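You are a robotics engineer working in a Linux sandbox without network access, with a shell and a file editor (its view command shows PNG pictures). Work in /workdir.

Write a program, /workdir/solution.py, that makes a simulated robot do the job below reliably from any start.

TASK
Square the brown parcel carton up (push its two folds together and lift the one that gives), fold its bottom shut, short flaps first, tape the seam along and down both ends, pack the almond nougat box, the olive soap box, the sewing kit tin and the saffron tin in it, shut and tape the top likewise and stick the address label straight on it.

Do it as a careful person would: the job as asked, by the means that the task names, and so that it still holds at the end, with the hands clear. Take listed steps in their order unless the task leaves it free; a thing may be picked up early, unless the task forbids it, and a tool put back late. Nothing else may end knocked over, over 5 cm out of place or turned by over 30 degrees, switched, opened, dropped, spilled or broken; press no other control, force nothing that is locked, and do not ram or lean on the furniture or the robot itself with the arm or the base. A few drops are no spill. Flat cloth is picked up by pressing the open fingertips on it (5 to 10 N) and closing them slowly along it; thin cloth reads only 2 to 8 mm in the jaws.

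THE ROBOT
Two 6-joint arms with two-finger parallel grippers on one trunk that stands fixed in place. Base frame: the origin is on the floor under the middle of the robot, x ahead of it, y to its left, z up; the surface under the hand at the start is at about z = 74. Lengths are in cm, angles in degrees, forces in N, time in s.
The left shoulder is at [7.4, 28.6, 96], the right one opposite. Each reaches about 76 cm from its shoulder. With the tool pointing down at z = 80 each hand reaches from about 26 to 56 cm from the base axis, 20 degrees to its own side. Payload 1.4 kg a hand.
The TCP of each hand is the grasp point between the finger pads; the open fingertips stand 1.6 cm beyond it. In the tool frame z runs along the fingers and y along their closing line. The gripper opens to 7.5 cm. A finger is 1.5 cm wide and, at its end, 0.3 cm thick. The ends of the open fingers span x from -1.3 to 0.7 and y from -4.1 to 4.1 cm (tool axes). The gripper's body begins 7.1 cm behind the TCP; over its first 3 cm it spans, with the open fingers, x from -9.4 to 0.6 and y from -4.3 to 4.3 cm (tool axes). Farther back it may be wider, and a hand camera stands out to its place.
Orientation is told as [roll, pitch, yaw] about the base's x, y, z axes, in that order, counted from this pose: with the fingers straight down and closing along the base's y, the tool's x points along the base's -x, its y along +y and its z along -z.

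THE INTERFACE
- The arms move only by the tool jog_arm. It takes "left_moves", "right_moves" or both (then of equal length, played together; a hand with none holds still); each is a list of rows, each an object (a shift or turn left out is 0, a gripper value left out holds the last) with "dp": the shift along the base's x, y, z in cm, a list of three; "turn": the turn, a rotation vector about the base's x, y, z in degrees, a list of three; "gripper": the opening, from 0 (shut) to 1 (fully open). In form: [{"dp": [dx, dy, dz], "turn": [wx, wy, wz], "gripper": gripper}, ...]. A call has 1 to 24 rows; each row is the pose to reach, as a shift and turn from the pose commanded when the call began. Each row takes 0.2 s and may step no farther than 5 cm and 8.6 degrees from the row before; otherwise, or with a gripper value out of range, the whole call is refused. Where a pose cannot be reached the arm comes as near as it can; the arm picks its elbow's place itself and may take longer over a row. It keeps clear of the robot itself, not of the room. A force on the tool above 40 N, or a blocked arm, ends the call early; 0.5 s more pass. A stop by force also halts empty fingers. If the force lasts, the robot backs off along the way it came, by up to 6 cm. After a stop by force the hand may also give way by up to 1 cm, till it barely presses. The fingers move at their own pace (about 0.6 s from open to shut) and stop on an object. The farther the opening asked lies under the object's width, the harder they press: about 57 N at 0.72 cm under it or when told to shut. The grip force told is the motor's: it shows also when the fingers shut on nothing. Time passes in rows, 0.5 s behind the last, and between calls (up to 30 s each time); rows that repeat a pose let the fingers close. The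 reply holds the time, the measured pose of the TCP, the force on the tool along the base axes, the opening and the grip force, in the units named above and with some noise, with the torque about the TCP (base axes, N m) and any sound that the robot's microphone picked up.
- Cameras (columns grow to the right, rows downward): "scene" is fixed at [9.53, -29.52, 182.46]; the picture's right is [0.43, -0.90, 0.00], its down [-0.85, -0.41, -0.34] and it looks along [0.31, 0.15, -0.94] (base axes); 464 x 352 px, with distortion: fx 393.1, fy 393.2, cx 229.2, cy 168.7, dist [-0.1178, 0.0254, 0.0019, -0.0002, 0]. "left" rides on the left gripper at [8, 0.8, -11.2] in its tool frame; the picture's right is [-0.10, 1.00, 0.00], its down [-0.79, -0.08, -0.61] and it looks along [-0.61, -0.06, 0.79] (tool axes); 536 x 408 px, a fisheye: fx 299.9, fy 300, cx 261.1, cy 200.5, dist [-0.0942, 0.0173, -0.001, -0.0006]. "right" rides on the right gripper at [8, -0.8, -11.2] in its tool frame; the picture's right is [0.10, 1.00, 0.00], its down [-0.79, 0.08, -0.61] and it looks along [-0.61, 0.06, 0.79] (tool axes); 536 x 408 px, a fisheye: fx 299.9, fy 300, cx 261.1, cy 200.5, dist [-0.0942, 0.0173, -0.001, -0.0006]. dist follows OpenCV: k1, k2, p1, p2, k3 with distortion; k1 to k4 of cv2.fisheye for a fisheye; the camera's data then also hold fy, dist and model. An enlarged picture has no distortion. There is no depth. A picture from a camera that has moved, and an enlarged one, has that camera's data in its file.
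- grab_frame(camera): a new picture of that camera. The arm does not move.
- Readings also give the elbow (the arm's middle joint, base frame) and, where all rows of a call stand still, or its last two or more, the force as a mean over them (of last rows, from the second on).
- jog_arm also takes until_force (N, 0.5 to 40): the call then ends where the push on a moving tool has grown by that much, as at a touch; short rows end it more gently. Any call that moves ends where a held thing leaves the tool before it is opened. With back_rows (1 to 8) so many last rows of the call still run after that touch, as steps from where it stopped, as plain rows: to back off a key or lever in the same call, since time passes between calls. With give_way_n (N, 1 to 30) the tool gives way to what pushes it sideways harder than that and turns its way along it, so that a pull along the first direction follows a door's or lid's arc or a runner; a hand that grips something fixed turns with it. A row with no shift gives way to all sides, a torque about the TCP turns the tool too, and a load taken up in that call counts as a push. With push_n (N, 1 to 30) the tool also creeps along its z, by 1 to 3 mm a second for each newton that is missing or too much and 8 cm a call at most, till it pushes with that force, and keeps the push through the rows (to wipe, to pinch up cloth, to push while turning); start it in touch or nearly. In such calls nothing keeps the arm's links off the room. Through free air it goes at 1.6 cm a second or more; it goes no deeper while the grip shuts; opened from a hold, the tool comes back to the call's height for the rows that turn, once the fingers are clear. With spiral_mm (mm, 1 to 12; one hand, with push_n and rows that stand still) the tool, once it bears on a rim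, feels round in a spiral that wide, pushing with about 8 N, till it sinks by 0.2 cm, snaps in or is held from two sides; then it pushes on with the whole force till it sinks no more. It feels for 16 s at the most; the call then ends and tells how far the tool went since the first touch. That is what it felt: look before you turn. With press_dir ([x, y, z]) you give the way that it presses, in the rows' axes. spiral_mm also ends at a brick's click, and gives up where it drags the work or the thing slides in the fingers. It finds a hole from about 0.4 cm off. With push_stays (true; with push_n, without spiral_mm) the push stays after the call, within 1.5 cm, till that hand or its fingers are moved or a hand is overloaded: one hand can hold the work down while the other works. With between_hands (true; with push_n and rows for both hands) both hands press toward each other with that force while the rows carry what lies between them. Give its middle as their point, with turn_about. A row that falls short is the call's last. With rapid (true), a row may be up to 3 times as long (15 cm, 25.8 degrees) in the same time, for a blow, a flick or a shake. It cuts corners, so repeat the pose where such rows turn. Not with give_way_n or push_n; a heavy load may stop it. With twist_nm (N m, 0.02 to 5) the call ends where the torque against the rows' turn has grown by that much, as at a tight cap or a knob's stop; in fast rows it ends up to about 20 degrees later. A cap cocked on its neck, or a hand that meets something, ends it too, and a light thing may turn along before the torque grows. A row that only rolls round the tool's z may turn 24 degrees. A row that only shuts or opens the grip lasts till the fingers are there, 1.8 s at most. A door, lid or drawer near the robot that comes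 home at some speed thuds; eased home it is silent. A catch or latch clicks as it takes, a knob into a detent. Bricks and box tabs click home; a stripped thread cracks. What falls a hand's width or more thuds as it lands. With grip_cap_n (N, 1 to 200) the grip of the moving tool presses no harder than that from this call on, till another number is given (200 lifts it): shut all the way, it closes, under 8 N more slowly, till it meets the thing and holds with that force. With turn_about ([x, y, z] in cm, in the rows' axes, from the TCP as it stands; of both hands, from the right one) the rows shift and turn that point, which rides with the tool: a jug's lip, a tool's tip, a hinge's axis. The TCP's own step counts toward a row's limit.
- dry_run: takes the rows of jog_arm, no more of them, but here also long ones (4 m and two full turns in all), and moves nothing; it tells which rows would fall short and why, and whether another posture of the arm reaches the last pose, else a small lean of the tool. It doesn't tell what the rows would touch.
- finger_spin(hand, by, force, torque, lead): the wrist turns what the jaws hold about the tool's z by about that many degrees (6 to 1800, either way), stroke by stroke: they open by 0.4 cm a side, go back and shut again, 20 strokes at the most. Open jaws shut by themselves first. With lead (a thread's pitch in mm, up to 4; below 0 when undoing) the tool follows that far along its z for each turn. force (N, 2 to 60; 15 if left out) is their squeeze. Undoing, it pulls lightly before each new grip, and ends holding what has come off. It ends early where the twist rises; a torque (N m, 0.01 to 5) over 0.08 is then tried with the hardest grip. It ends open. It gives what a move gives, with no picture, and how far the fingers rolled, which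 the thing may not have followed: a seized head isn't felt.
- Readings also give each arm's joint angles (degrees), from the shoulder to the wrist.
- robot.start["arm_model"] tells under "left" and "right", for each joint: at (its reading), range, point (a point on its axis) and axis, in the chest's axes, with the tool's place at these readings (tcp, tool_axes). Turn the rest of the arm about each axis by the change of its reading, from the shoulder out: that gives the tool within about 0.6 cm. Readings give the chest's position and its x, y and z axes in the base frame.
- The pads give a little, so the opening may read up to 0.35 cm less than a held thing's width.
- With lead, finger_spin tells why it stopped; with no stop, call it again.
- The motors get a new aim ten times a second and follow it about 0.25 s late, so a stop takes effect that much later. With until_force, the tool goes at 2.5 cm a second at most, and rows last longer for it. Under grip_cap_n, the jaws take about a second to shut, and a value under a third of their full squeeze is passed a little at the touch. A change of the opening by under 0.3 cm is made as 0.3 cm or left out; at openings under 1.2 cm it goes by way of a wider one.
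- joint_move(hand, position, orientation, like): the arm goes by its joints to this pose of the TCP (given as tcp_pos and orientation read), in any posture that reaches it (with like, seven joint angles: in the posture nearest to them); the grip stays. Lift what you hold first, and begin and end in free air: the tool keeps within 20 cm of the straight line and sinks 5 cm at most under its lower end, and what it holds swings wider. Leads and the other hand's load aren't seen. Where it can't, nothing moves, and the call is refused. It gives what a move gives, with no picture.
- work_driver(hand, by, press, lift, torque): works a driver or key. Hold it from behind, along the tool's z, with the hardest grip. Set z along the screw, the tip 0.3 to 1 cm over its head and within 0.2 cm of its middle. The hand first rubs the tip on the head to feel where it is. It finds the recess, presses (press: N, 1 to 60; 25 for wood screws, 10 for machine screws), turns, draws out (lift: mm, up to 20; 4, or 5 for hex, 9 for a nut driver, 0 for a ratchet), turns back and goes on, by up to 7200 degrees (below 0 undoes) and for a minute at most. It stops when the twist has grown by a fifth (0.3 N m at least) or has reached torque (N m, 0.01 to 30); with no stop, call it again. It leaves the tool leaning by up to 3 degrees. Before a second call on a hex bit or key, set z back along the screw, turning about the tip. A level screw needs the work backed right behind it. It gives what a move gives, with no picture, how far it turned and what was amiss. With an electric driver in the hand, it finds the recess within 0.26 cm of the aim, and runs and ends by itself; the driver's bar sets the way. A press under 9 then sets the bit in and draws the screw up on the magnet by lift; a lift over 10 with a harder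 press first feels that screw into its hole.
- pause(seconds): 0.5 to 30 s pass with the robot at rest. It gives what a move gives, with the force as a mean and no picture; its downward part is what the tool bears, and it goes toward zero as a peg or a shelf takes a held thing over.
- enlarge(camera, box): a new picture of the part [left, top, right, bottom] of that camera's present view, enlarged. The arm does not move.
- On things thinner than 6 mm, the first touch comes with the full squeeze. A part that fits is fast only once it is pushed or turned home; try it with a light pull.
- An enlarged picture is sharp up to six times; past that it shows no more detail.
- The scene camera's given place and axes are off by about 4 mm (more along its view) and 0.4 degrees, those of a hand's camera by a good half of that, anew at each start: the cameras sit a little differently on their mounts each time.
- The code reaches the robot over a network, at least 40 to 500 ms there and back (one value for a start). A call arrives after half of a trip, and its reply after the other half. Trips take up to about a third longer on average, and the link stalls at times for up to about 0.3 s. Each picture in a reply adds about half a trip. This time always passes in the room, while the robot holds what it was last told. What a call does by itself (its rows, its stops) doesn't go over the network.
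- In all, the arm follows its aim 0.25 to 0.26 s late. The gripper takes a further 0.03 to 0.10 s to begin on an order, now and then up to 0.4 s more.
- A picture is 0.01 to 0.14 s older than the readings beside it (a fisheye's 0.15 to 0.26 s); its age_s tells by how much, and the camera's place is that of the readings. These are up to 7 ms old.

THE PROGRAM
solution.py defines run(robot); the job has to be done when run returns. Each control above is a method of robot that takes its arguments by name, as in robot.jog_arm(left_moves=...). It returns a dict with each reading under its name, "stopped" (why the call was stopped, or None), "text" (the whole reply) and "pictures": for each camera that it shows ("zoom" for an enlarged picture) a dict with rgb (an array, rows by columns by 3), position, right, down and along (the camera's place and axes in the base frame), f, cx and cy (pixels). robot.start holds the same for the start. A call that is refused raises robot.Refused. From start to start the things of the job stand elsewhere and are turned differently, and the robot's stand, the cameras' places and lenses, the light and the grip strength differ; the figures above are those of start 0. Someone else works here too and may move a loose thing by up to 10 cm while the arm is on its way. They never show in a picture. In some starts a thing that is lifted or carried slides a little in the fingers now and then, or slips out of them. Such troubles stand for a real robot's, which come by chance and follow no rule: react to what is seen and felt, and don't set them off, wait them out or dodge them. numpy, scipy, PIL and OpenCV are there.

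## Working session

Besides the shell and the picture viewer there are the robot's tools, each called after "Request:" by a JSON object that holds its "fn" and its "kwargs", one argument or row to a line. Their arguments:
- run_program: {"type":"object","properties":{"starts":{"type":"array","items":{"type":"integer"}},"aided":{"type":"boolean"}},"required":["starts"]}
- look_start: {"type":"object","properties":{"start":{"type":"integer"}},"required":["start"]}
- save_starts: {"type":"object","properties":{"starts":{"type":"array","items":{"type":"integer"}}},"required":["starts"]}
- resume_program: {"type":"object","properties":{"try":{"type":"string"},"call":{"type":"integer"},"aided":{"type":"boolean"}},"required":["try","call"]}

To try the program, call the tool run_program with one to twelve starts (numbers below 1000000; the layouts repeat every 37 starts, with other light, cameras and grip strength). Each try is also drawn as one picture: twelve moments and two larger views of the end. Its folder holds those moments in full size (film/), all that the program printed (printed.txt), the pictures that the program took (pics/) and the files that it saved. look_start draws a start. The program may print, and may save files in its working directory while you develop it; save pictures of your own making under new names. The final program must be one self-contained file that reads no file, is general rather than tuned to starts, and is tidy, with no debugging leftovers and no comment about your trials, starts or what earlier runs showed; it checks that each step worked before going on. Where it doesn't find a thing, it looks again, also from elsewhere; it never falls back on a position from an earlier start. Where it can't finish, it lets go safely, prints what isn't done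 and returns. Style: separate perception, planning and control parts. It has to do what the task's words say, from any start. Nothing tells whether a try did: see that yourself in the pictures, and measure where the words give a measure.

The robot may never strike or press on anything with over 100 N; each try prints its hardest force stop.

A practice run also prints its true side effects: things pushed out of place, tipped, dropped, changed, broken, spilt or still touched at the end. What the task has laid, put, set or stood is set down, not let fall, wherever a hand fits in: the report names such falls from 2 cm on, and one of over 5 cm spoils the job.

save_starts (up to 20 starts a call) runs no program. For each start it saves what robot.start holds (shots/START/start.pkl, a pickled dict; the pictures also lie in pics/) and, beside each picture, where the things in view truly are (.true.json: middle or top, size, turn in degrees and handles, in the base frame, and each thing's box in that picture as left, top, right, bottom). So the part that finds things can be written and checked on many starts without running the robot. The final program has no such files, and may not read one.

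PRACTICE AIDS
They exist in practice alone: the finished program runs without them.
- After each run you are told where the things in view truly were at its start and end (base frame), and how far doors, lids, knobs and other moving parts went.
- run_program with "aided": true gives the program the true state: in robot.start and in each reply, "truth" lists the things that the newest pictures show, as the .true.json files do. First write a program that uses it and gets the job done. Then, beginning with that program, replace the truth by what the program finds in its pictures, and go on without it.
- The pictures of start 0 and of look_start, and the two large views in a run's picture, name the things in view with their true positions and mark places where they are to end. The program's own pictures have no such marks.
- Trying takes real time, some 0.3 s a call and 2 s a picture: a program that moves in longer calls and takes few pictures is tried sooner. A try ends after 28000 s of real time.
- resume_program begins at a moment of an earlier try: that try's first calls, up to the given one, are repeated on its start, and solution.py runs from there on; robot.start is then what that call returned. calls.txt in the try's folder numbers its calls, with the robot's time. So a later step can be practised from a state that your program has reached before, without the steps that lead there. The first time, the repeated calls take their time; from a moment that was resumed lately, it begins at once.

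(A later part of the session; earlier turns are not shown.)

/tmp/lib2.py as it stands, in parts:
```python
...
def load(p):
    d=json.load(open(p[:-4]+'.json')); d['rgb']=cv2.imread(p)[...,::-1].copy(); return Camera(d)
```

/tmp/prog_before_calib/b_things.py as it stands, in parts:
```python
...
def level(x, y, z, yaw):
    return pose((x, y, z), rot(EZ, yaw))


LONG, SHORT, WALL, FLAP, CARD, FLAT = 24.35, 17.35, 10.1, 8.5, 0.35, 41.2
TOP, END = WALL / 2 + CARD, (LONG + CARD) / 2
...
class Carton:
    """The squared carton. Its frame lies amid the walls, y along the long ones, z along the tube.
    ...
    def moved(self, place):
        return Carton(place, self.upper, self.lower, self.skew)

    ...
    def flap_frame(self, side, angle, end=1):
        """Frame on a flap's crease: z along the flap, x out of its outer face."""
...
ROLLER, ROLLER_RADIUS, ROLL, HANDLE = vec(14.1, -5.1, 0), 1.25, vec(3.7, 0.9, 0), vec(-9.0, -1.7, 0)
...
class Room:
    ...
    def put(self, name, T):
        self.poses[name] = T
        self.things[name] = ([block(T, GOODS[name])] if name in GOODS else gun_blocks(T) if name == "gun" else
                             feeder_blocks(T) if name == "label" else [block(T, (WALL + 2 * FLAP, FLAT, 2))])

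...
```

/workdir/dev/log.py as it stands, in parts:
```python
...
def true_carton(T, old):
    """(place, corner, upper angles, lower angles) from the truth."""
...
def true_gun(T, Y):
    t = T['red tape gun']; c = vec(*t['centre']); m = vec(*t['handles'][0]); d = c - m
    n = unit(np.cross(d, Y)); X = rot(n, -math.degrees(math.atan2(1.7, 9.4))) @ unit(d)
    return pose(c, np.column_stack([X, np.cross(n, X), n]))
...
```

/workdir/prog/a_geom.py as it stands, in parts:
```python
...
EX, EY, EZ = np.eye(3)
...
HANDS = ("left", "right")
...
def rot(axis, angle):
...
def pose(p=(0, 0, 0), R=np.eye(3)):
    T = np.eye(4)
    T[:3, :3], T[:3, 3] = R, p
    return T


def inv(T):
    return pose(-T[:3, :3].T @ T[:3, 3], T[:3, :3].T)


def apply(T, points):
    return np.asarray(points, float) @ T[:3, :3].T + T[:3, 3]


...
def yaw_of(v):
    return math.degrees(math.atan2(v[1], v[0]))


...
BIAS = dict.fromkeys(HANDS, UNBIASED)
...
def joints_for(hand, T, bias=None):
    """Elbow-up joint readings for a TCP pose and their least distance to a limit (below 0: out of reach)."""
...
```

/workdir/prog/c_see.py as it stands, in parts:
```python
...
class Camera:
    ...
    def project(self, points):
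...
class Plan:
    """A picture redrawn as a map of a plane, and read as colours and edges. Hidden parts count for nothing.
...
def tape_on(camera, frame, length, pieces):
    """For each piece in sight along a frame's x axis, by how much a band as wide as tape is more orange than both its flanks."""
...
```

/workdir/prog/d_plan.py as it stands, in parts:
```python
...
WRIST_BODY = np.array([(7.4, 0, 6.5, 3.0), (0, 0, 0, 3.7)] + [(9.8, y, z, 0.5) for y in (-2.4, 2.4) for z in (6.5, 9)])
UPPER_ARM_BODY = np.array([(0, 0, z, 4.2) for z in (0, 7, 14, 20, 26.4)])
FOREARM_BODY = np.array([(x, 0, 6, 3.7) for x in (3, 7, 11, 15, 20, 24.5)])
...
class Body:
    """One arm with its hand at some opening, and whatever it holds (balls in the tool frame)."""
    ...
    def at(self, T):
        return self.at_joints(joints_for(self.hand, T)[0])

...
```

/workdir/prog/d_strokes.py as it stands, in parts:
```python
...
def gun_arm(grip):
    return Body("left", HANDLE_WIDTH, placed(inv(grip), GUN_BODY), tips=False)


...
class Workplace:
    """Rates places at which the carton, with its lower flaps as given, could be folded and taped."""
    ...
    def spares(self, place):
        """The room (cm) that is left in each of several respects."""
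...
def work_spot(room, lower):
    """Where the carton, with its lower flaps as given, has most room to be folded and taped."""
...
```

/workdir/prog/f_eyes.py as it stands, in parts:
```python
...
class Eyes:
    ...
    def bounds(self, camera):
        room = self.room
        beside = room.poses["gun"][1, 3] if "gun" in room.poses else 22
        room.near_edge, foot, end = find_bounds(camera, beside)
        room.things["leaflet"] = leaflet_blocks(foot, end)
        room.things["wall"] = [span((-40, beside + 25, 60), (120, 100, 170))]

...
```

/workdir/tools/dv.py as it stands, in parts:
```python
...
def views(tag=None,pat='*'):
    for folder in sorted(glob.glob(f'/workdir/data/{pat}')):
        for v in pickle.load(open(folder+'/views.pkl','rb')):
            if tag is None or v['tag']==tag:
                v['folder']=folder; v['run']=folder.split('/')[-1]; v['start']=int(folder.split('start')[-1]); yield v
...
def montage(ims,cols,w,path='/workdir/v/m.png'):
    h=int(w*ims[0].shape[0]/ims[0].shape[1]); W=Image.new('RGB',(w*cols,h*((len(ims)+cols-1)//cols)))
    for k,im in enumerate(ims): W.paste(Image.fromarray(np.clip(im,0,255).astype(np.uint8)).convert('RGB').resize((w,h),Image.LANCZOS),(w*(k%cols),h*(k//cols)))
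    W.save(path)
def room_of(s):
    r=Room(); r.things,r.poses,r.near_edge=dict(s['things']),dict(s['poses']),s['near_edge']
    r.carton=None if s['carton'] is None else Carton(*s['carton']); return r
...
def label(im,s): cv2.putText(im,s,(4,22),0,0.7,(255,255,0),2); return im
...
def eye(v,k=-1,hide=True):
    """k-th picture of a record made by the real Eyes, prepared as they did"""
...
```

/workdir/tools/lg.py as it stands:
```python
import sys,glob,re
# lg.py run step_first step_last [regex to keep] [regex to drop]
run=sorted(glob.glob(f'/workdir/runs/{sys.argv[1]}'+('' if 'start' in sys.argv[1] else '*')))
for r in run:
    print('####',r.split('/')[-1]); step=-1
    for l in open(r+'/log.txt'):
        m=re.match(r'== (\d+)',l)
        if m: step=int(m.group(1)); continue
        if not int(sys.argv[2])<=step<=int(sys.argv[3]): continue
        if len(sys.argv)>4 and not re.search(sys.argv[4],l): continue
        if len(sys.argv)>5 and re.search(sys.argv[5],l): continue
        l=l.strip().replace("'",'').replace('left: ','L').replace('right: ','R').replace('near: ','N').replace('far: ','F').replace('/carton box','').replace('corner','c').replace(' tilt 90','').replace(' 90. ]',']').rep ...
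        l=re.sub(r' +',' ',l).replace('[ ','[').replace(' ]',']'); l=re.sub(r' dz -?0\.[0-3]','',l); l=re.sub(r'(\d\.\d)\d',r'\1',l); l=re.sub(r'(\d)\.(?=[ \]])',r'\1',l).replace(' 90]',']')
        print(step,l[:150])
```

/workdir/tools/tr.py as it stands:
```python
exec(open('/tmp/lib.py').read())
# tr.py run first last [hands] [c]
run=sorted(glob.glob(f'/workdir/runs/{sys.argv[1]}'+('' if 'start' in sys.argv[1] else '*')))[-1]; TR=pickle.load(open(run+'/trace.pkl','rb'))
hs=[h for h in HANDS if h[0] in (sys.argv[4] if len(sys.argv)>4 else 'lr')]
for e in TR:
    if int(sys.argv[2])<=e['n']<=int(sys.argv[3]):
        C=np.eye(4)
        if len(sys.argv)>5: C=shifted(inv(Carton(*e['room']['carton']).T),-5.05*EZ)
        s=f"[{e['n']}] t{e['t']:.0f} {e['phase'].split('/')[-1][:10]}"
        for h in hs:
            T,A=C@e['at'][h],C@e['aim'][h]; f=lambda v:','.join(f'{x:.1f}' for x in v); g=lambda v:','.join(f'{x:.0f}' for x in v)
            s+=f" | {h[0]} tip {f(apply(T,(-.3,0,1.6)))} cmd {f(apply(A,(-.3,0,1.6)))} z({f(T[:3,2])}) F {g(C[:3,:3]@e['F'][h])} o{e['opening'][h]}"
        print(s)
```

View /workdir/v/m.png

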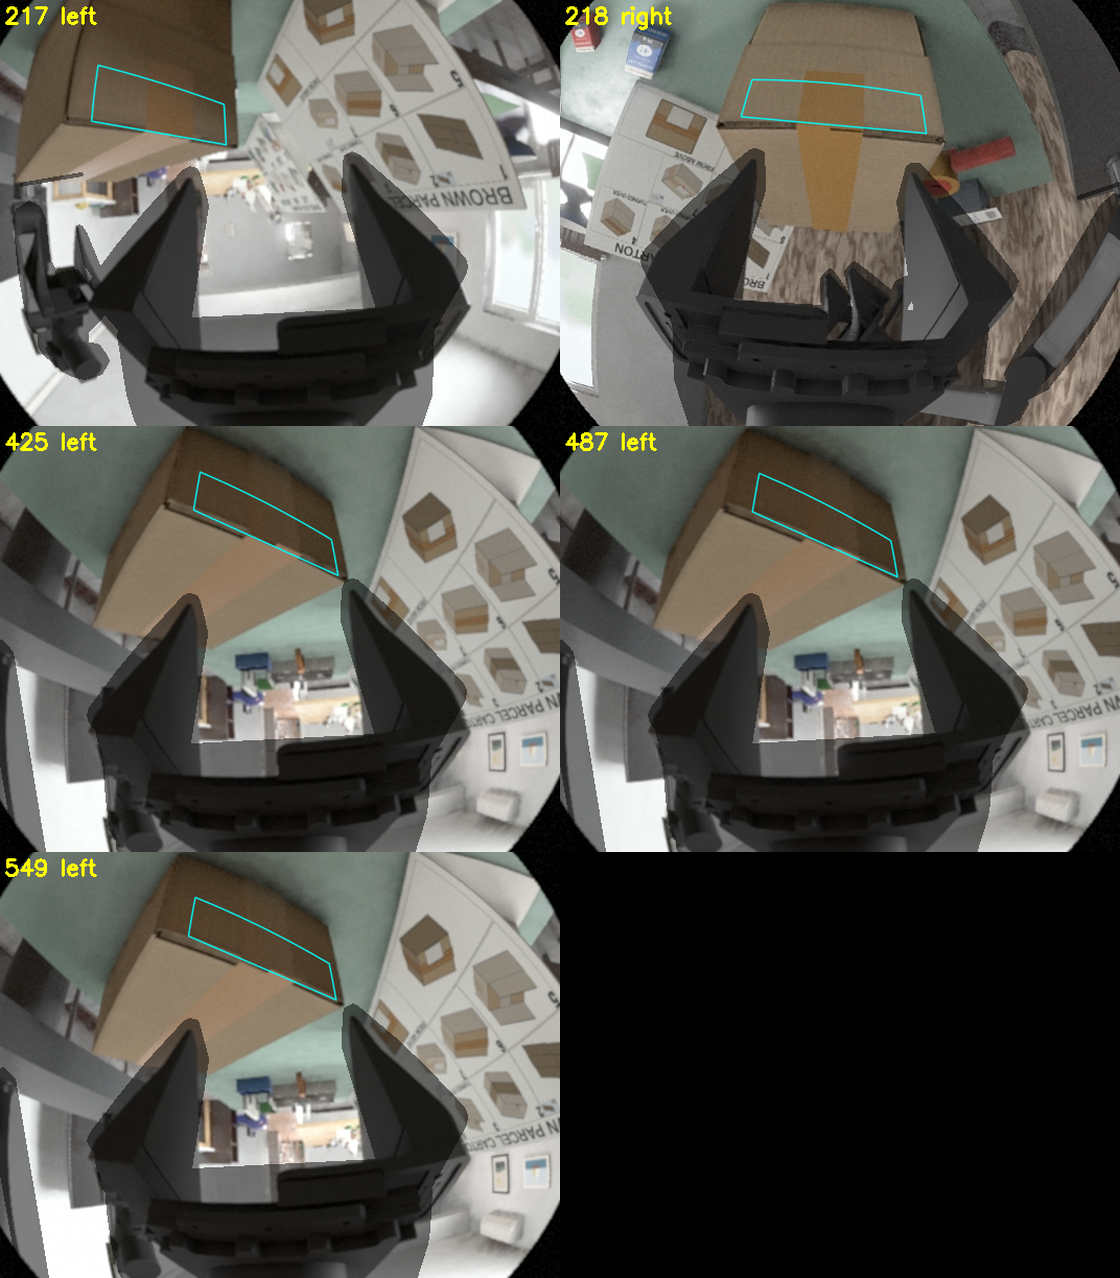

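```bash
cd /workdir && export OMP_NUM_THREADS=1 OPENBLAS_NUM_THREADS=1; python3 tools/lg.py 138_start47 10 10 | head -22; python3 tools/tr.py 138_start47 381 396 l c | cut -c1-150;  python3 tools/tr.py 138_start47 174 188 l c | cut -c1-150
```

```text
#### 138_start47
10 [369] close_look gun [41.8,31.7] -2 err [0.0,0.2,0.0] -0
10 [371] close_look gun [42.0,31.5] -2 err [0.2,0.0,0.0] -0
10 STOP 375 tape_seam/take_gun stopped in row 4 (left hand): the arm was blocked; the commanded pose is now the measured one
10 [377] gun_grip [-9.5,-1.3,0.2] -2.6 true [-9.2,-1.4,0.1] -1.5 roller err [-0.4,0.2,-0.5]
10 [383] sight_roller read err [-0.7,0.3,-0.3] seen err [0.0,0.7,-0.4] true n 0.9
10 [385] gun_grip [-9.5,-1.3,0.2] -0.9 true [-9.7,-1.1,-0.2] -1.6 roller err [0.2,0.2,0.0]
10 [386] sight_roller read err [-0.1,0.3,-0.2] seen err [0.1,0.3,-0.3] true n 0.3
10 HEARD 388 first_wall/roll rip,snap,rip
10 HEARD 389 lay/roll snap,rip
10 [395] sight_roller read err [0.4,-0.6,0.0] seen err [0.3,-0.2,0.1] true n -0.2
10 [397] sight_roller read err [0.2,-0.7,-0.2] seen err [0.2,0.4,0.1] true n -0.4
10 [399] sight_roller read err [0.0,-0.6,-0.5] seen err [0.2,0.4,0.2] true n -0.6
10 HEARD 404 lay/roll snap,rip,rip
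10 HEARD 405 last_wall/roll snap,rip,snap
10 [415] gun_grip [-9.9,-1.3,0.2] 33.3 true [-9.9,-1.5,-0.3] 35.7 roller err [-1.4,0.1,0.6]
10 [422] carton tape_seam [41.1,4.8,-48.5,90.0] moved [0.2,0.2,-0.5] err [0.1,0.0,-1.3] c 90/88.2 dz -0.4 {N90,L90,R103,F90} {N90}
10 [425] taped () False
10 [428] find gun [42.4,31.5] -3 err [0.6,0.1,0.0] -1
10 [430] close_look gun [41.8,31.5] -3 err [0.0,0.1,0.0] -1
10 [432] close_look gun [42.0,31.4] -3 err [0.2,-0.0,0.0] -1
10 STOP 435 tape_seam/take_gun stopped in row 24 (left hand): the arm was blocked; the commanded pose is now the measured one
[381] t1186 tape_seam | l tip 1.6,19.2,32.2 cmd 1.6,19.0,35.6 z(1.0,0.0,0.1) F -1,-1,-5 o2.18
[382] t1187 roll | l tip 1.7,19.3,32.2 cmd 1.6,19.0,35.6 z(1.0,0.0,0.1) F -1,-1,-5 o2.18
[384] t1192 roll | l tip 1.8,35.1,18.4 cmd 1.8,35.1,20.7 z(1.0,0.0,0.0) F -1,-2,-4 o2.18
[387] t1196 roll | l tip 1.7,35.3,9.9 cmd 1.9,35.6,11.7 z(1.0,0.0,0.0) F -1,-4,-2 o2.18
[388] t1198 roll | l tip 1.4,33.0,9.2 cmd 2.4,29.9,9.8 z(1.0,0.0,0.0) F 0,7,-4 o2.18
[389] t1200 roll | l tip 1.6,33.2,13.7 cmd 2.4,30.2,15.4 z(1.0,0.0,-0.0) F -2,2,-4 o2.18
[390] t1203 roll | l tip 1.9,27.7,21.1 cmd 1.9,27.7,23.8 z(1.0,0.0,0.0) F 3,6,-6 o2.18
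[391] t1205 roll | l tip 1.9,27.8,19.6 cmd 2.0,28.1,19.8 z(1.0,0.0,0.0) F -0,0,1 o2.18
[392] t1208 roll | l tip 1.9,16.5,22.0 cmd 1.9,16.4,22.3 z(1.0,0.0,0.0) F 2,2,0 o2.18
[393] t1210 tape_seam | l tip 1.9,16.4,21.9 cmd 1.9,16.4,22.3 z(1.0,0.0,0.0) F 1,2,-0 o2.18
[394] t1214 tape_seam | l tip 1.9,16.4,21.9 cmd 1.9,16.4,22.3 z(1.0,0.0,0.0) F 1,2,-0 o2.18
[396] t1219 roll | l tip 1.7,-0.3,25.2 cmd 1.6,-0.6,23.8 z(1.0,0.0,0.0) F 2,1,0 o2.18
[174] t544 roll | l tip 1.5,19.3,33.0 cmd 1.1,18.8,36.7 z(1.0,0.0,0.1) F -1,-1,-5 o2.18
[176] t550 roll | l tip 1.7,35.4,18.9 cmd 1.6,35.2,21.3 z(1.0,-0.0,-0.0) F -2,-3,-5 o2.18
[179] t554 roll | l tip 1.9,35.5,10.0 cmd 1.8,35.5,12.2 z(1.0,-0.0,-0.0) F -2,-3,-3 o2.18
[180] t556 roll | l tip 1.7,33.0,9.4 cmd 2.3,29.8,10.6 z(1.0,-0.0,-0.0) F 1,9,-5 o2.18
[181] t558 roll | l tip 1.7,32.8,14.0 cmd 2.2,29.6,16.1 z(1.0,-0.0,-0.0) F 2,7,-6 o2.18
[182] t561 roll | l tip 1.9,27.6,21.1 cmd 1.8,27.1,24.3 z(1.0,-0.0,-0.0) F 5,7,-2 o2.18
[183] t563 roll | l tip 1.9,27.8,19.8 cmd 2.1,27.9,19.8 z(1.0,0.0,-0.0) F 1,2,4 o2.18
[184] t567 roll | l tip 2.0,16.4,22.6 cmd 2.1,16.2,22.1 z(1.0,0.0,-0.0) F 3,3,4 o2.18
[185] t568 tape_seam | l tip 2.0,16.4,22.5 cmd 2.1,16.2,22.1 z(1.0,0.0,-0.0) F 1,2,1 o2.18
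[186] t573 tape_seam | l tip 2.0,16.4,22.5 cmd 2.1,16.2,22.1 z(1.0,0.0,-0.0) F 1,3,2 o2.18
[188] t578 roll | l tip 1.6,-0.7,25.8 cmd 1.5,-1.0,23.9 z(1.0,0.0,-0.0) F 3,1,4 o2.18
```

```bash
cd /workdir; for s in 35 47 52 54; do python3 tools/lg.py 138_start$s 3 10 'HEARD|gun_grip|STOP|SHORT' 'SHORT (39|40)'; done | cut -c1-125
```

```text
#### 138_start35
3 [159] gun_grip [-9.6,-1.3,0.2] -8.7 true [-9.2,-1.7,-0.5] -3.8 roller err [-2.3,-0.9,-1.3]
3 [167] gun_grip [-9.1,-1.3,0.2] -2.6 true [-9.3,-1.7,-0.6] -3.1 roller err [-0.5,0.3,0.5]
3 HEARD 187 last_wall/roll snap
3 [196] gun_grip [-9.3,-1.3,0.2] 34.7 true [-9.7,-1.5,-0.8] 36.0 roller err [-1.1,-0.3,1.0]
6 STOP 249 pack/travel stopped in row 5 (right hand): the held thing left the tool; the commanded pose is now the measured on
10 [372] gun_grip [-9.5,-1.3,0.2] -8.3 true [-9.2,-1.5,-0.4] -4.3 roller err [-2.0,-0.7,-1.0]
10 [380] gun_grip [-9.1,-1.3,0.2] -3.0 true [-9.2,-1.8,-0.7] -4.1 roller err [-0.4,0.2,0.5]
10 HEARD 384 lay/roll snap,rip
10 HEARD 400 last_wall/roll snap,rip,snap
10 [409] gun_grip [-9.5,-1.3,0.2] 36.3 true [-9.7,-1.5,-0.7] 36.6 roller err [-0.8,-0.4,0.6]
#### 138_start47
3 STOP 167 tape_seam/take_gun stopped in row 24 (left hand): the arm was blocked; the commanded pose is now the measured one
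3 [169] gun_grip [-10.2,-1.3,0.2] -4.9 true [-9.5,-1.4,-0.1] 0.1 roller err [-2.2,0.1,-1.1]
3 [177] gun_grip [-9.8,-1.3,0.2] 0.7 true [-10.0,-1.2,-0.3] -0.3 roller err [0.2,0.3,-0.2]
3 HEARD 197 last_wall/roll snap
3 [207] gun_grip [-10.4,-1.3,0.2] 30.7 true [-10.1,-1.5,-0.6] 35.3 roller err [-2.6,0.2,1.0]
10 STOP 375 tape_seam/take_gun stopped in row 4 (left hand): the arm was blocked; the commanded pose is now the measured one
10 [377] gun_grip [-9.5,-1.3,0.2] -2.6 true [-9.2,-1.4,0.1] -1.5 roller err [-0.4,0.2,-0.5]
10 [385] gun_grip [-9.5,-1.3,0.2] -0.9 true [-9.7,-1.1,-0.2] -1.6 roller err [0.2,0.2,0.0]
10 HEARD 388 first_wall/roll rip,snap,rip
10 HEARD 389 lay/roll snap,rip
10 HEARD 404 lay/roll snap,rip,rip
10 HEARD 405 last_wall/roll snap,rip,snap
10 [415] gun_grip [-9.9,-1.3,0.2] 33.3 true [-9.9,-1.5,-0.3] 35.7 roller err [-1.4,0.1,0.6]
10 STOP 435 tape_seam/take_gun stopped in row 24 (left hand): the arm was blocked; the commanded pose is now the measured one
10 [437] gun_grip [-9.9,-1.3,0.2] -1.2 true [-9.1,-1.4,-0.2] 5.9 roller err [-3.0,0.3,-1.7]
10 [445] gun_grip [-9.3,-1.3,0.2] 6.8 true [-9.5,-1.2,-0.5] 5.6 roller err [0.1,0.4,-0.2]
10 HEARD 467 last_wall/roll snap
10 [477] gun_grip [-9.8,-1.3,0.2] 32.5 true [-9.7,-1.5,-0.5] 34.6 roller err [-1.5,0.2,0.6]
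10 STOP 497 tape_seam/take_gun stopped in row 24 (left hand): the arm was blocked; the commanded pose is now the measured one
10 [499] gun_grip [-9.8,-1.3,0.2] -1.4 true [-9.2,-1.5,0.0] 3.6 roller err [-2.0,0.2,-1.2]
10 [507] gun_grip [-9.4,-1.3,0.2] 4.4 true [-9.6,-1.2,-0.3] 3.7 roller err [0.1,0.4,-0.0]
10 HEARD 529 last_wall/roll snap,rip,snap
10 [539] gun_grip [-9.9,-1.3,0.2] 33.4 true [-9.8,-1.5,-0.5] 34.8 roller err [-1.3,0.2,0.4]
#### 138_start52
3 [164] gun_grip [-9.9,-1.3,0.2] -8.9 true [-9.6,-1.3,-0.5] -4.3 roller err [-2.3,-0.2,-1.2]
3 [172] gun_grip [-9.4,-1.3,0.2] -1.6 true [-9.7,-1.8,-0.8] -4.0 roller err [-0.1,-0.0,0.5]
3 HEARD 180 mount_top/roll snap
3 HEARD 195 last_wall/roll snap
3 [204] gun_grip [-9.8,-1.3,0.2] 31.7 true [-9.9,-1.3,-0.9] 31.2 roller err [-0.8,-0.1,0.5]
9 SHORT 338 fold_top/twist_in right row 13 (row 13: the arm would meet the robots body; short by 0.6 cm and 6.0 degrees)
10 [370] gun_grip [-10.0,-1.3,0.2] -7.7 true [-9.5,-1.3,-0.5] -1.7 roller err [-2.9,-0.3,-1.6]
10 [378] gun_grip [-9.3,-1.3,0.2] 0.6 true [-9.6,-1.7,-0.9] -1.8 roller err [-0.2,-0.0,0.6]
10 HEARD 382 lay/roll snap,rip
#### 138_start54
3 [156] gun_grip [-9.4,-1.3,0.2] -8.6 true [-9.1,-1.4,0.7] -7.3 roller err [0.0,0.1,-0.3]
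3 [164] gun_grip [-9.6,-1.3,0.2] -8.4 true [-10.0,-1.0,0.2] -8.5 roller err [0.4,0.3,0.1]
3 HEARD 184 last_wall/roll snap
3 [193] gun_grip [-10.1,-1.3,0.2] 45.5 true [-10.6,-1.3,-0.2] 48.1 roller err [-1.4,-0.0,0.8]
10 [362] gun_grip [-9.6,-1.3,0.2] -8.7 true [-9.3,-1.3,0.6] -6.7 roller err [-0.3,0.1,-0.4]
10 [370] gun_grip [-9.7,-1.3,0.2] -7.6 true [-10.1,-1.0,0.1] -8.3 roller err [0.5,0.1,0.1]
10 HEARD 375 lay/roll snap,rip
10 HEARD 391 last_wall/roll snap,rip,snap
10 STOP 391 last_wall/roll stopped in row 17 (left hand): the arm was blocked; the commanded pose is now the measured one
10 [402] gun_grip [-9.9,-1.3,0.2] 38.7 true [-10.6,-1.4,-0.2] 41.5 roller err [-1.3,0.2,1.2]
```

```bash
cd /workdir && export OMP_NUM_THREADS=1 OPENBLAS_NUM_THREADS=1; python3 tools/lg.py 138_start52 3 3 | cut -c1-130;  python3 tools/tr.py 138_start52 171 183 l c | cut -c1-150; cat > /tmp/a.py <<'E'
exec(open('/workdir/tools/dv.py').read())
ims=[]
for v in list(views('taped','138_start52'))+list(views('taped','138_start54'))+list(views('taped','138_start35')):
    carton=Carton(*v['room']['carton']); print(v['run'],v['n'],v['pics'],v['result'])
    walls = {hand: carton.flap_frame(hand, 0) @ pose((CARD / 2, 0, -2.3), rot(EY, 90)) for hand in HANDS}
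    for k,(n,name) in enumerate(v['pics']):
        cam=eye(v,k); print('  ',name,tape_on(cam,walls[name],4,2))
        p=Plan(cam,carton.flap_frame(name,0)@pose((CARD/2,0,-4),rot(EY,90)),(7,9),0.05); uv=cam.project(p.points).astype(np.float32)
        im=cv2.remap(cam.rgb,uv,None,cv2.INTER_LINEAR).astype(float); im=im*150/np.median(im[...,0]); ims.append(label(np.clip(im,0,255).astype(np.uint8),f"{v['start']} {n} {name}"))
montage(ims,4,280)
E
python3 /tmp/a.py
```

```text
#### 138_start52
3 [156] close_look gun [43.4,21.9] 1 err [0.0,0.2,0.0] 0
3 [158] close_look gun [43.5,22.3] 2 err [0.1,0.6,0.0] 1
3 [164] gun_grip [-9.9,-1.3,0.2] -8.9 true [-9.6,-1.3,-0.5] -4.3 roller err [-2.3,-0.2,-1.2]
3 [170] sight_roller read err [-2.9,-0.2,-0.3] seen err [0.2,0.2,-0.3] true n 2.7
3 [172] gun_grip [-9.4,-1.3,0.2] -1.6 true [-9.7,-1.8,-0.8] -4.0 roller err [-0.1,-0.0,0.5]
3 [173] sight_roller read err [-0.0,-0.1,0.5] seen err [0.2,-0.1,-0.4] true n 0.0
3 HEARD 180 mount_top/roll snap
3 [185] sight_roller read err [0.4,-0.7,-0.3] seen err [0.0,-0.1,-0.3] true n 0.4
3 [187] sight_roller read err [0.0,-0.5,-0.5] seen err [-0.2,-0.9,-0.2] true n -0.2
3 [189] sight_roller read err [-0.1,-0.5,-0.8] seen err [0.3,-0.6,-0.3] true n -0.8
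3 HEARD 195 last_wall/roll snap
3 [204] gun_grip [-9.8,-1.3,0.2] 31.7 true [-9.9,-1.3,-0.9] 31.2 roller err [-0.8,-0.1,0.5]
3 [211] carton tape_seam [41.3,-0.4,-52.5,90.0] moved [0.2,0.0,0.0] err [-0.2,-0.1,1.3] c 88/88.0 {N90,L94,R100,F90}
3 [215] taped () True
3 [218] find gun [43.9,20.8] 0 err [-0.1,-0.0,0.0] 0
[171] t504 roll | l tip 1.8,35.4,18.6 cmd 1.6,35.1,21.4 z(1.0,0.0,0.0) F -2,-4,-6 o2.18
[174] t509 roll | l tip 1.8,35.4,9.8 cmd 1.8,35.3,12.2 z(1.0,0.0,0.0) F 1,1,-3 o2.18
[175] t510 roll | l tip 2.0,35.3,9.4 cmd 2.1,35.3,12.2 z(1.0,0.0,0.0) F -1,-2,-4 o2.18
[176] t512 roll | l tip 1.8,32.9,9.1 cmd 2.8,29.5,10.5 z(1.0,-0.0,0.0) F 0,8,-4 o2.18
[177] t514 roll | l tip 2.0,32.8,13.6 cmd 2.7,29.6,16.1 z(1.0,-0.0,-0.0) F 1,5,-6 o2.18
[178] t517 roll | l tip 2.3,27.9,20.7 cmd 2.1,27.1,24.2 z(1.0,0.0,0.0) F 4,8,-2 o2.18
[179] t519 roll | l tip 2.1,28.6,17.8 cmd 2.4,27.9,19.5 z(1.0,0.0,-0.0) F 1,3,-3 o2.18
[180] t524 roll | l tip 2.4,27.0,20.8 cmd 2.1,26.3,24.2 z(1.0,0.0,0.0) F 2,3,-3 o2.18
[181] t526 roll | l tip 2.3,26.9,19.6 cmd 2.4,27.1,19.5 z(1.0,0.0,0.0) F 2,4,3 o2.18
[182] t529 roll | l tip 2.3,16.5,22.5 cmd 2.3,16.2,21.8 z(1.0,0.0,0.0) F 2,2,2 o2.18
[183] t530 tape_seam | l tip 2.3,16.5,22.5 cmd 2.3,16.2,21.8 z(1.0,0.0,0.0) F 1,2,2 o2.18
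138_start52 215 [(214, 'left'), (215, 'right')] True
   left [0.41 0.31]
   right [0.37 0.36]
138_start54 204 [(203, 'left'), (204, 'right')] True
   left [0.36 0.35]
   right [0.38 0.38]
138_start54 414 [(413, 'left'), (414, 'right')] True
   left [0.25 0.16]
   right [0.38 0.37]
138_start35 208 [(207, 'left'), (208, 'right')] True
   left [0.38 0.34]
   right [0.37 0.37]
138_start35 421 [(420, 'left'), (421, 'right')] True
   left [0.15 0.1 ]
   right [0.34 0.34]
```

View /workdir/v/m.png

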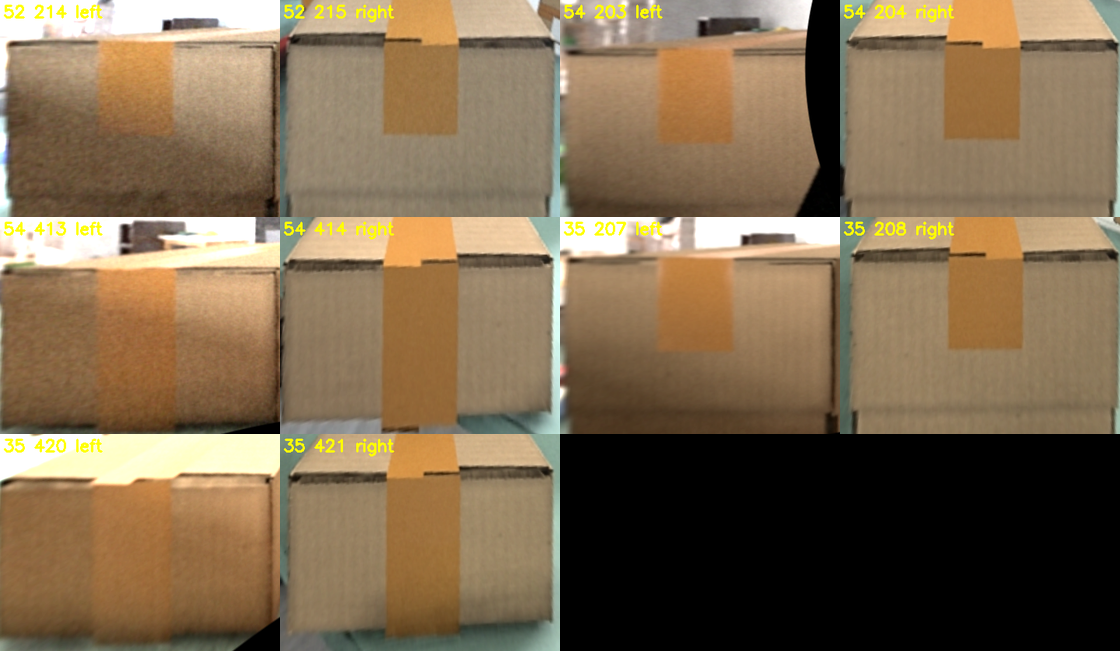

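```bash
cd /workdir && export OMP_NUM_THREADS=1 OPENBLAS_NUM_THREADS=1; cat > /tmp/a.py <<'E'
exec(open('/workdir/tools/dv.py').read())
ims=[]
for v in views('carton','138*'):
    if 'tape' not in v['phase']: continue
    carton=Carton(*v['room']['carton']); cam=eye(v); F=carton.T @ level(0, 0, TOP + CARD, 90)
    print(v['run'],v['n'],tape_on(cam,F,LONG-1.5,12))
    p=Plan(cam,F@level(0,0,0,90),(5,14),0.05); uv=cam.project(p.points).astype(np.float32)
    im=cv2.remap(cam.rgb,uv,None,cv2.INTER_LINEAR).astype(float); im=im*150/np.median(im[...,0]); ims.append(label(np.clip(im,0,255).astype(np.uint8),f"{v['start']} {v['n']}"))
montage(ims,3,380)
E
python3 /tmp/a.py; python3 tools/tr.py 138_start52 384 398 lr c | cut -c1-200
```

```text
138_start35 204 [0.36 0.36 0.37 0.37 0.38 0.39 0.4  0.41 0.41 0.41 0.42 0.43]
138_start35 417 [0.35 0.35 0.35 0.36 0.37 0.37 0.38 0.39 0.39 0.41 0.42 0.43]
138_start47 214 [0.48 0.48 0.48 0.48 0.48 0.48 0.48 0.48 0.49 0.49 0.48 0.49]
138_start47 422 [0.28 0.49 0.49 0.49 0.49 0.49 0.49 0.49 0.49 0.49 0.49 0.5 ]
138_start47 484 [0.49 0.5  0.49 0.49 0.49 0.49 0.49 0.49 0.49 0.49 0.49 0.51]
138_start47 546 [0.49 0.49 0.49 0.49 0.49 0.5  0.48 0.49 0.5  0.49 0.49 0.52]
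138_start52 211 [0.21 0.22 0.23 0.24 0.25 0.26 0.27 0.29 0.31 0.33 0.34 0.35]
138_start54 200 [0.32 0.32 0.32 0.32 0.33 0.33 0.33 0.34 0.35 0.35 0.35 0.37]
138_start54 410 [0.31 0.31 0.31 0.31 0.3  0.3  0.31 0.32 0.32 0.32 0.32 0.32]
[384] t1158 roll | l tip 2.0,27.6,19.7 cmd 2.2,27.9,19.4 z(1.0,-0.0,-0.0) F 0,-0,2 o2.18 | r tip 0.1,-3.7,0.6 cmd 0.3,-7.1,-3.2 z(0.0,0.5,-0.9) F 0,-1,13 o7.48
[385] t1162 roll | l tip 2.2,16.4,22.2 cmd 2.1,16.2,21.7 z(1.0,0.0,-0.0) F -0,0,-0 o2.18 | r tip 0.1,-3.7,0.6 cmd 0.3,-7.1,-3.2 z(0.0,0.5,-0.9) F 1,-0,12 o7.48
[386] t1164 tape_seam | l tip 2.2,16.3,22.2 cmd 2.1,16.2,21.7 z(1.0,0.0,-0.0) F 0,2,0 o2.18 | r tip 0.2,-2.4,3.4 cmd 0.0,-2.1,3.8 z(0.0,0.5,-0.9) F 0,0,-2 o7.51
[387] t1168 tape_seam | l tip 2.2,16.3,22.2 cmd 2.1,16.2,21.7 z(1.0,0.0,-0.0) F 1,1,1 o2.18 | r tip 7.1,0.3,0.1 cmd 8.1,-1.6,-4.8 z(-0.6,0.5,-0.6) F 0,1,12 o0.0
[389] t1173 roll | l tip 1.9,-0.5,25.3 cmd 1.5,-0.9,23.8 z(1.0,0.0,-0.0) F 1,2,3 o2.18 | r tip 7.1,0.2,0.1 cmd 8.1,-1.6,-4.8 z(-0.6,0.6,-0.6) F -0,1,11 o0.0
[391] t1179 roll | l tip 1.9,-19.3,22.3 cmd 1.9,-19.9,22.1 z(1.0,0.0,-0.0) F -3,2,1 o2.18 | r tip 7.1,0.2,0.1 cmd 8.1,-1.6,-4.8 z(-0.6,0.5,-0.6) F -0,1,10 o0.0
[393] t1182 roll | l tip 2.4,-25.2,20.4 cmd 2.5,-25.9,21.2 z(1.0,0.0,-0.0) F -6,4,-0 o2.18 | r tip 7.1,0.2,0.1 cmd 8.1,-1.6,-4.8 z(-0.6,0.5,-0.6) F -1,1,11 o0.0
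[394] t1184 roll | l tip 2.1,-26.8,20.4 cmd 2.1,-26.7,22.6 z(1.0,0.1,-0.0) F -5,5,-6 o2.18 | r tip 7.1,0.2,0.1 cmd 8.1,-1.6,-4.8 z(-0.6,0.5,-0.6) F -0,1,10 o0.0
[395] t1185 roll | l tip 2.1,-26.8,20.3 cmd 2.1,-26.7,22.5 z(1.0,0.1,-0.0) F -7,7,-5 o2.18 | r tip 7.1,0.2,0.1 cmd 8.1,-1.6,-4.8 z(-0.6,0.5,-0.6) F -2,1,10 o0.0
[396] t1186 roll | l tip 2.1,-26.8,20.3 cmd 2.1,-26.7,22.5 z(1.0,0.1,-0.0) F -7,7,-5 o2.18 | r tip 7.1,0.2,0.1 cmd 8.1,-1.6,-4.8 z(-0.6,0.5,-0.6) F -1,1,10 o0.0
[397] t1187 roll | l tip 2.1,-26.8,20.3 cmd 2.1,-26.7,22.5 z(1.0,0.1,-0.0) F -8,8,-5 o2.18 | r tip 7.1,0.2,0.1 cmd 8.1,-1.6,-4.8 z(-0.6,0.5,-0.6) F -1,2,10 o0.0
[398] t1188 roll | l tip 2.1,-26.8,20.3 cmd 2.1,-26.7,22.5 z(1.0,0.1,-0.0) F -8,8,-5 o2.18 | r tip 7.1,0.2,0.1 cmd 8.1,-1.6,-4.8 z(-0.6,0.5,-0.6) F -1,1,11 o0.0
```

```bash
cd /workdir && export OMP_NUM_THREADS=1 OPENBLAS_NUM_THREADS=1; cat /tmp/ws.py; cat > /tmp/a.py <<'E'
exec(open('/workdir/tools/dv.py').read())
run='138_start52'; TR=pickle.load(open(f'/workdir/runs/{run}/trace.pkl','rb')); V=list(views('gun_grip',run)); BIAS.update(V[-1]['before']['bias']); grip=V[-1]['result']
def name(b,i):
    n=len(b.tool); 
    for k,m in (('tool',n),('wrist',len(WRIST_BODY)),('fore',len(FOREARM_BODY)),('upper',len(UPPER_ARM_BODY)),('guard',2)):
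        if i<m: return f'{k}{b.tool[i,:3].round().tolist() if k=="tool" else i}'
        i-=m
for e in TR:
    if e['n'] in (191,192,193,194,195,389,391,393,394,398):
        s=f"{e['n']}"
        for kl in ('at','aim'):
          for kr in ('at','aim'):
            L,R=(gun_arm(grip) if kl=='at' else Body('left',2.2)),Body('right'); A,B=L.at(e[kl]['left']),R.at(e[kr]['right']); D=cdist(A[:,:3],B[:,:3])-A[:,3:]-B[:,3]-1
            i,j=np.unravel_index(D.argmin(),D.shape); s+=f" | {kl}/{kr} {D.min():.1f} {name(L,i)} {name(R,j)}"
        print(s, joints_for('right',e['at']['right'])[0].round())
e=[e for e in TR if e['n']==379][0] if 0 else [e for e in TR if e['n']>=373][0]
room=room_of(e['room']); print(room.carton.place)
room.put('gun',V[-1]['room']['poses']['gun'])
for lower in (0,90):
    sp=work_spot(room,lower); print(lower,sp,np.round(list(Workplace(room,lower).spares(sp)),1))
print(np.round(list(Workplace(room,90).spares(room.carton.place)),1))
print(room.near_edge,[ (T[:3,3].round(1),yaw_of(T[:3,0]),h) for T,h in room.things['leaflet']], bounds(52))
E
python3 /tmp/a.py
```

```text
exec(open('/workdir/tools/lib.py').read())
import time
for s in map(int,sys.argv[1:]):
    room=layout(s); room.take('flat'); out=f'{s} e{room.near_edge:.0f} gun{np.round(room.poses["gun"][:2,3]).astype(int)}'
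    for lower in (0,90):
        t0=time.time(); p=work_spot(room,lower); dt=time.time()-t0; sp=np.array(list(Workplace(room,lower).spares(p)))
        room.carton=Carton(p,90,lower); room.take('gun')
        seam,edge=plan_taping(room,room.carton,UPRIGHT_GRIP)
        sw=gun_sweep(room.carton,UPRIGHT_GRIP,LAST_LEG); g=[arms_gap(sw,Body('right').at(edge_hold(room.carton,*edge,f))) for f in (0,12)]
        room.put('gun',room.poses['gun']); room.carton=None
        out+=f' | {p[:3].astype(int)} stand {sp[0]:.1f} m {sp[1:15:2].min():.1f}@{sp[1:15:2].argmin()} r {sp[2:15:2].min():.1f} arm {sp[-1]:.1f} ({g[0]:.1f} {g[1]:.1f} a{edge[0]}) {dt:.0f}s'
    print(out)
191 | at/at 1.4 tool[1.0, -0.0, -0.0] upper3 | at/aim 1.8 tool[4.0, -0.0, -0.0] upper3 | aim/at 2.5 tool[1.0, -1.0, 2.0] upper3 | aim/aim 3.3 tool[1.0, -1.0, 2.0] upper3 [17. 45. 61. 64. 46. -8.]
192 | at/at 1.1 tool[-2.0, -0.0, -0.0] upper3 | at/aim 1.4 tool[1.0, -0.0, -0.0] upper3 | aim/at 0.7 tool[1.0, -1.0, 2.0] upper3 | aim/aim 1.1 tool[1.0, -1.0, 2.0] upper3 [17. 45. 61. 64. 46. -8.]
193 | at/at 1.6 tool[-2.0, -0.0, -0.0] upper2 | at/aim 1.9 tool[-2.0, -0.0, -0.0] upper2 | aim/at 1.7 tool[1.0, -1.0, 2.0] upper3 | aim/aim 2.1 tool[1.0, -1.0, 2.0] upper3 [17. 45. 61. 64. 46. -8.]
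194 | at/at 2.3 tool[-5.0, -0.0, -0.0] upper2 | at/aim 2.5 tool[-5.0, -0.0, -0.0] upper2 | aim/at 3.2 tool[-1.0, -1.0, 2.0] upper3 | aim/aim 2.9 tool[-1.0, -1.0, 2.0] upper3 [17. 45. 61. 64. 46. -8.]
195 | at/at 2.4 tool[11.0, -0.0, 1.0] guard0 | at/aim 1.9 tool[11.0, -0.0, 1.0] guard0 | aim/at 6.6 tool[1.0, -1.0, 2.0] guard0 | aim/aim 7.9 tool[1.0, -1.0, 2.0] guard0 [17. 45. 61. 64. 46. -8.]
389 | at/at 4.6 tool[19.0, -3.0, -0.0] tool[1.0, 1.0, -2.0] | at/aim 6.7 tool[19.0, -3.0, -0.0] tool[0.0, 4.0, -7.0] | aim/at 14.2 tool[-1.0, -1.0, 2.0] fore4 | aim/aim 14.4 tool[-1.0, -1.0, 2.0] guard1 [ 12.  36. 102.  19.  41.  10.]
391 | at/at 5.2 tool[-5.0, -0.0, -0.0] upper3 | at/aim 4.9 tool[-5.0, -0.0, -0.0] upper3 | aim/at 6.9 tool[-1.0, 1.0, 2.0] guard0 | aim/aim 6.2 tool[-1.0, 1.0, 2.0] guard0 [ 12.  37. 102.  19.  41.  10.]
393 | at/at 1.4 tool[-5.0, -0.0, -0.0] upper2 | at/aim 1.3 tool[-5.0, -0.0, -0.0] upper2 | aim/at 2.6 tool[-1.0, -1.0, 2.0] upper2 | aim/aim 2.2 tool[-1.0, -1.0, 2.0] upper2 [ 12.  37. 102.  19.  41.  10.]
394 | at/at 0.2 tool[-5.0, -0.0, -0.0] upper2 | at/aim 0.3 tool[-5.0, -0.0, -0.0] upper2 | aim/at 1.9 tool[-1.0, -1.0, 2.0] upper2 | aim/aim 1.7 tool[-1.0, -1.0, 2.0] upper2 [ 12.  37. 102.  19.  41.  10.]
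398 | at/at 0.2 tool[-5.0, -0.0, -0.0] upper2 | at/aim 0.3 tool[-5.0, -0.0, -0.0] upper2 | aim/at 1.9 tool[-1.0, -1.0, 2.0] upper2 | aim/aim 1.7 tool[-1.0, -1.0, 2.0] upper2 [ 12.  37. 102.  19.  41.  10.]
[ 39.    -2.55 -52.15  90.  ]
0 [ 42.  -1. -55.  90.] [ 1.5  1.9  6.8  3.7 10.2  2.   3.1  2.7 16.2  2.7 12.5  3.9 11.6  4.9 23.4  4.2]
90 [ 43.   1. -46.  90.] [ 0.1  0.3  9.9  0.8  9.7  3.7 12.4  4.2 10.7  4.1  7.3  4.2  6.4  4.9 18.2  3.8  0.5]
[ 1.6  0.9  9.4  2.6  9.3  4.9 12.3  0.5 10.6  0.5  7.2  1.8  6.3  4.9 18.   9.9  0.5]
20.20000000000001 [(array([ 75.9, -31.2,  84.5]), 0.0, array([ 5.  , 50.  , 15.75]))] (19, 48, 60, 14)
```

View /workdir/v/m.png

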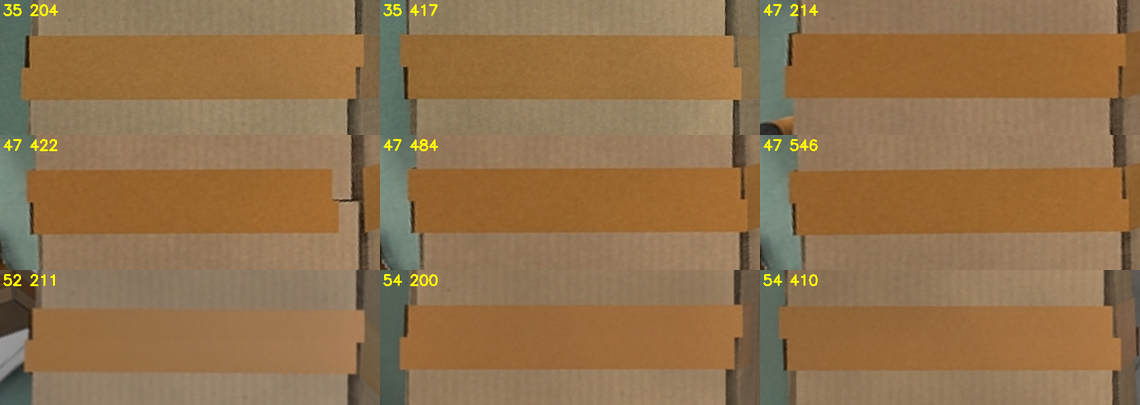

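```bash
cd /workdir && export OMP_NUM_THREADS=1 OPENBLAS_NUM_THREADS=1; cat > /tmp/a.py <<'E'
exec(open('/workdir/tools/dv.py').read())
for run in ('138_start35','138_start47','138_start52','138_start54','136_start35','136_start44','136_start47','136_start54','136_start39'):
    TR=pickle.load(open(f'/workdir/runs/{run}/trace.pkl','rb')); V=list(views('sight_roller',run))
    for k,v in enumerate(V):
        if len(v['args'])<3 or (k+1<len(V) and len(V[k+1]['args'])==3) or 'red tape gun' not in v['truth']: continue
        BIAS.update(v['before']['bias']); C=Carton(*v['room']['carton']); tc=C.moved(true_carton(v['truth'],C)[0]); grip=v['args'][0]
        G=true_gun(v['truth'],v['at']['left'][:3,1]); tg=inv(G)@v['at']['left']
        e=[e for e in TR if e['n']>v['n']][0]
        al=lambda c,g: -apply(inv(c.T),apply(e['at']['left']@inv(g),ROLLER))[1]-END
        seen=v['result']; 
        print(run,e['n'],'read %.1f true %.1f'%(al(C,grip),al(tc,tg)),'seen-read',None if seen is None else round(float((seen-apply(v['at']['left']@inv(grip),ROLLER))@-C.T[:3,1]),1), 'END',END)
E
python3 /tmp/a.py; python3 /tmp/ws.py 15 4 10 22 35 17; sed -n 78,130p prog/b_things.py
```

```text
138_start35 395 read -1.2 true -1.4 seen-read -0.7 END 12.350000000000001
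138_start47 524 read -1.1 true -1.9 seen-read -0.8 END 12.350000000000001
138_start52 393 read -1.3 true -1.7 seen-read -0.2 END 12.350000000000001
138_start54 386 read -1.2 true -1.4 seen-read -0.5 END 12.350000000000001
15 e19 gun[43 22] | [ 43   0 -49] stand 1.5 m 2.3@0 r 7.8 arm 1.6 (0.5 1.0 a0) 0s | [ 42   1 -49] stand 0.5 m 0.7@1 r 5.5 arm 0.6 (1.1 0.9 a7) 4s
4 e17 gun[40 15] | [ 42  -2 -46] stand -0.5 m -0.7@0 r 12.5 arm -0.8 (-1.3 -1.0 a0) 4s | [ 42   0 -40] stand -2.0 m -1.8@0 r 6.9 arm -1.2 (-1.0 -0.9 a7) 4s
10 e21 gun[42 32] | [ 42   3 -46] stand 7.1 m 3.6@3 r 10.6 arm 1.5 (0.6 1.0 a0) 0s | [ 42   4 -46] stand 6.1 m 2.7@0 r 5.1 arm 1.8 (1.6 1.4 a7) 0s
22 e17 gun[36 22] | [ 40   0 -49] stand 1.1 m 1.7@3 r 11.1 arm 1.4 (0.9 1.1 a0) 2s | [ 39   1 -49] stand 1.1 m 0.7@1 r 5.6 arm 1.1 (0.6 0.5 a0) 5s
35 e30 gun[66 38] | [ 43   2 -49] stand 5.2 m 3.9@3 r 7.3 arm 2.4 (1.3 1.8 a0) 0s | [ 43   2 -49] stand 5.2 m 2.7@0 r 5.1 arm 1.5 (1.3 1.1 a7) 0s
17 e36 gun[60 19] | [ 44  -4 -52] stand 1.0 m 2.1@2 r 3.2 arm 1.3 (-0.4 0.0 a4) 8s | [ 42  -4 -58] stand 1.5 m 2.6@2 r 3.9 arm 1.5 (0.8 0.8 a0) 9s


def gun_blocks(gun):
    return [block(gun @ pose(middle), size) for middle, size in
            ((HANDLE, (13, 3, 3)), (ROLL, (11, 11, GUN_HEIGHT)), ((12, -3.5, 0), (7, 6, GUN_HEIGHT)))]


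# A good's frame lies in its middle, y along its length.
NOUGAT, SOAP, SEWING, SAFFRON = "almond nougat box", "olive soap box", "sewing kit tin", "saffron tin"
GOODS = {NOUGAT: (5.0, 12.5, 2.6), SOAP: (5.4, 8.5, 3.4), SEWING: (5.6, 9.2, 2.4), SAFFRON: (4.6, 6.6, 2.4)}

# The label's frame lies in its middle, x along its length away from the end that overhangs the feeder.
LABEL, FEEDER_HEIGHT = vec(11.4, 7.6), 7.5


def feeder_blocks(label):
    return [block(label @ pose((2.7, 0, -FEEDER_HEIGHT / 2 - 0.1)), (11.8, 12, FEEDER_HEIGHT))]


LEAFLET_LEAN = 32.0


def leaflet_blocks(foot, end):
    """The leaflets that lean back behind the work, from the left end of their foot on to the right."""
    return [block(pose((foot, end - 50, TABLE), rot(EY, LEAFLET_LEAN)) @ pose((5, 0, 15.5)), (10, 100, 31.5))]


TRUNK_FRONT = 17.0


class Room:
    """What is known to stand around: lists of blocks by name, the poses of loose things, and the carton."""

    def __init__(self):
        self.things = {"table": [span((17, -120, 60), (120, 80, TABLE))],
                       "trunk": [span((-20, -52, 60), (TRUNK_FRONT, 52, 86)), span((-20, -5, 60), (-1, 5, 170))],
                       "wall": [span((-40, 42, 60), (120, 90, 170))]}
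        self.poses, self.carton, self.near_edge, self.gun_home = {}, None, 17.0, None

    def put(self, name, T):
        self.poses[name] = T
        self.things[name] = ([block(T, GOODS[name])] if name in GOODS else gun_blocks(T) if name == "gun" else
                             feeder_blocks(T) if name == "label" else [block(T, (WALL + 2 * FLAP, FLAT, 2))])

    def take(self, name):
        self.things.pop(name, None)
        return self.poses[name]

    def blocks(self, without=()):
        found = [b for name, blocks in self.things.items() if name not in without for b in blocks]
        if self.carton is not None and "carton" not in without:
            found += self.carton.blocks(without)
        return found
```

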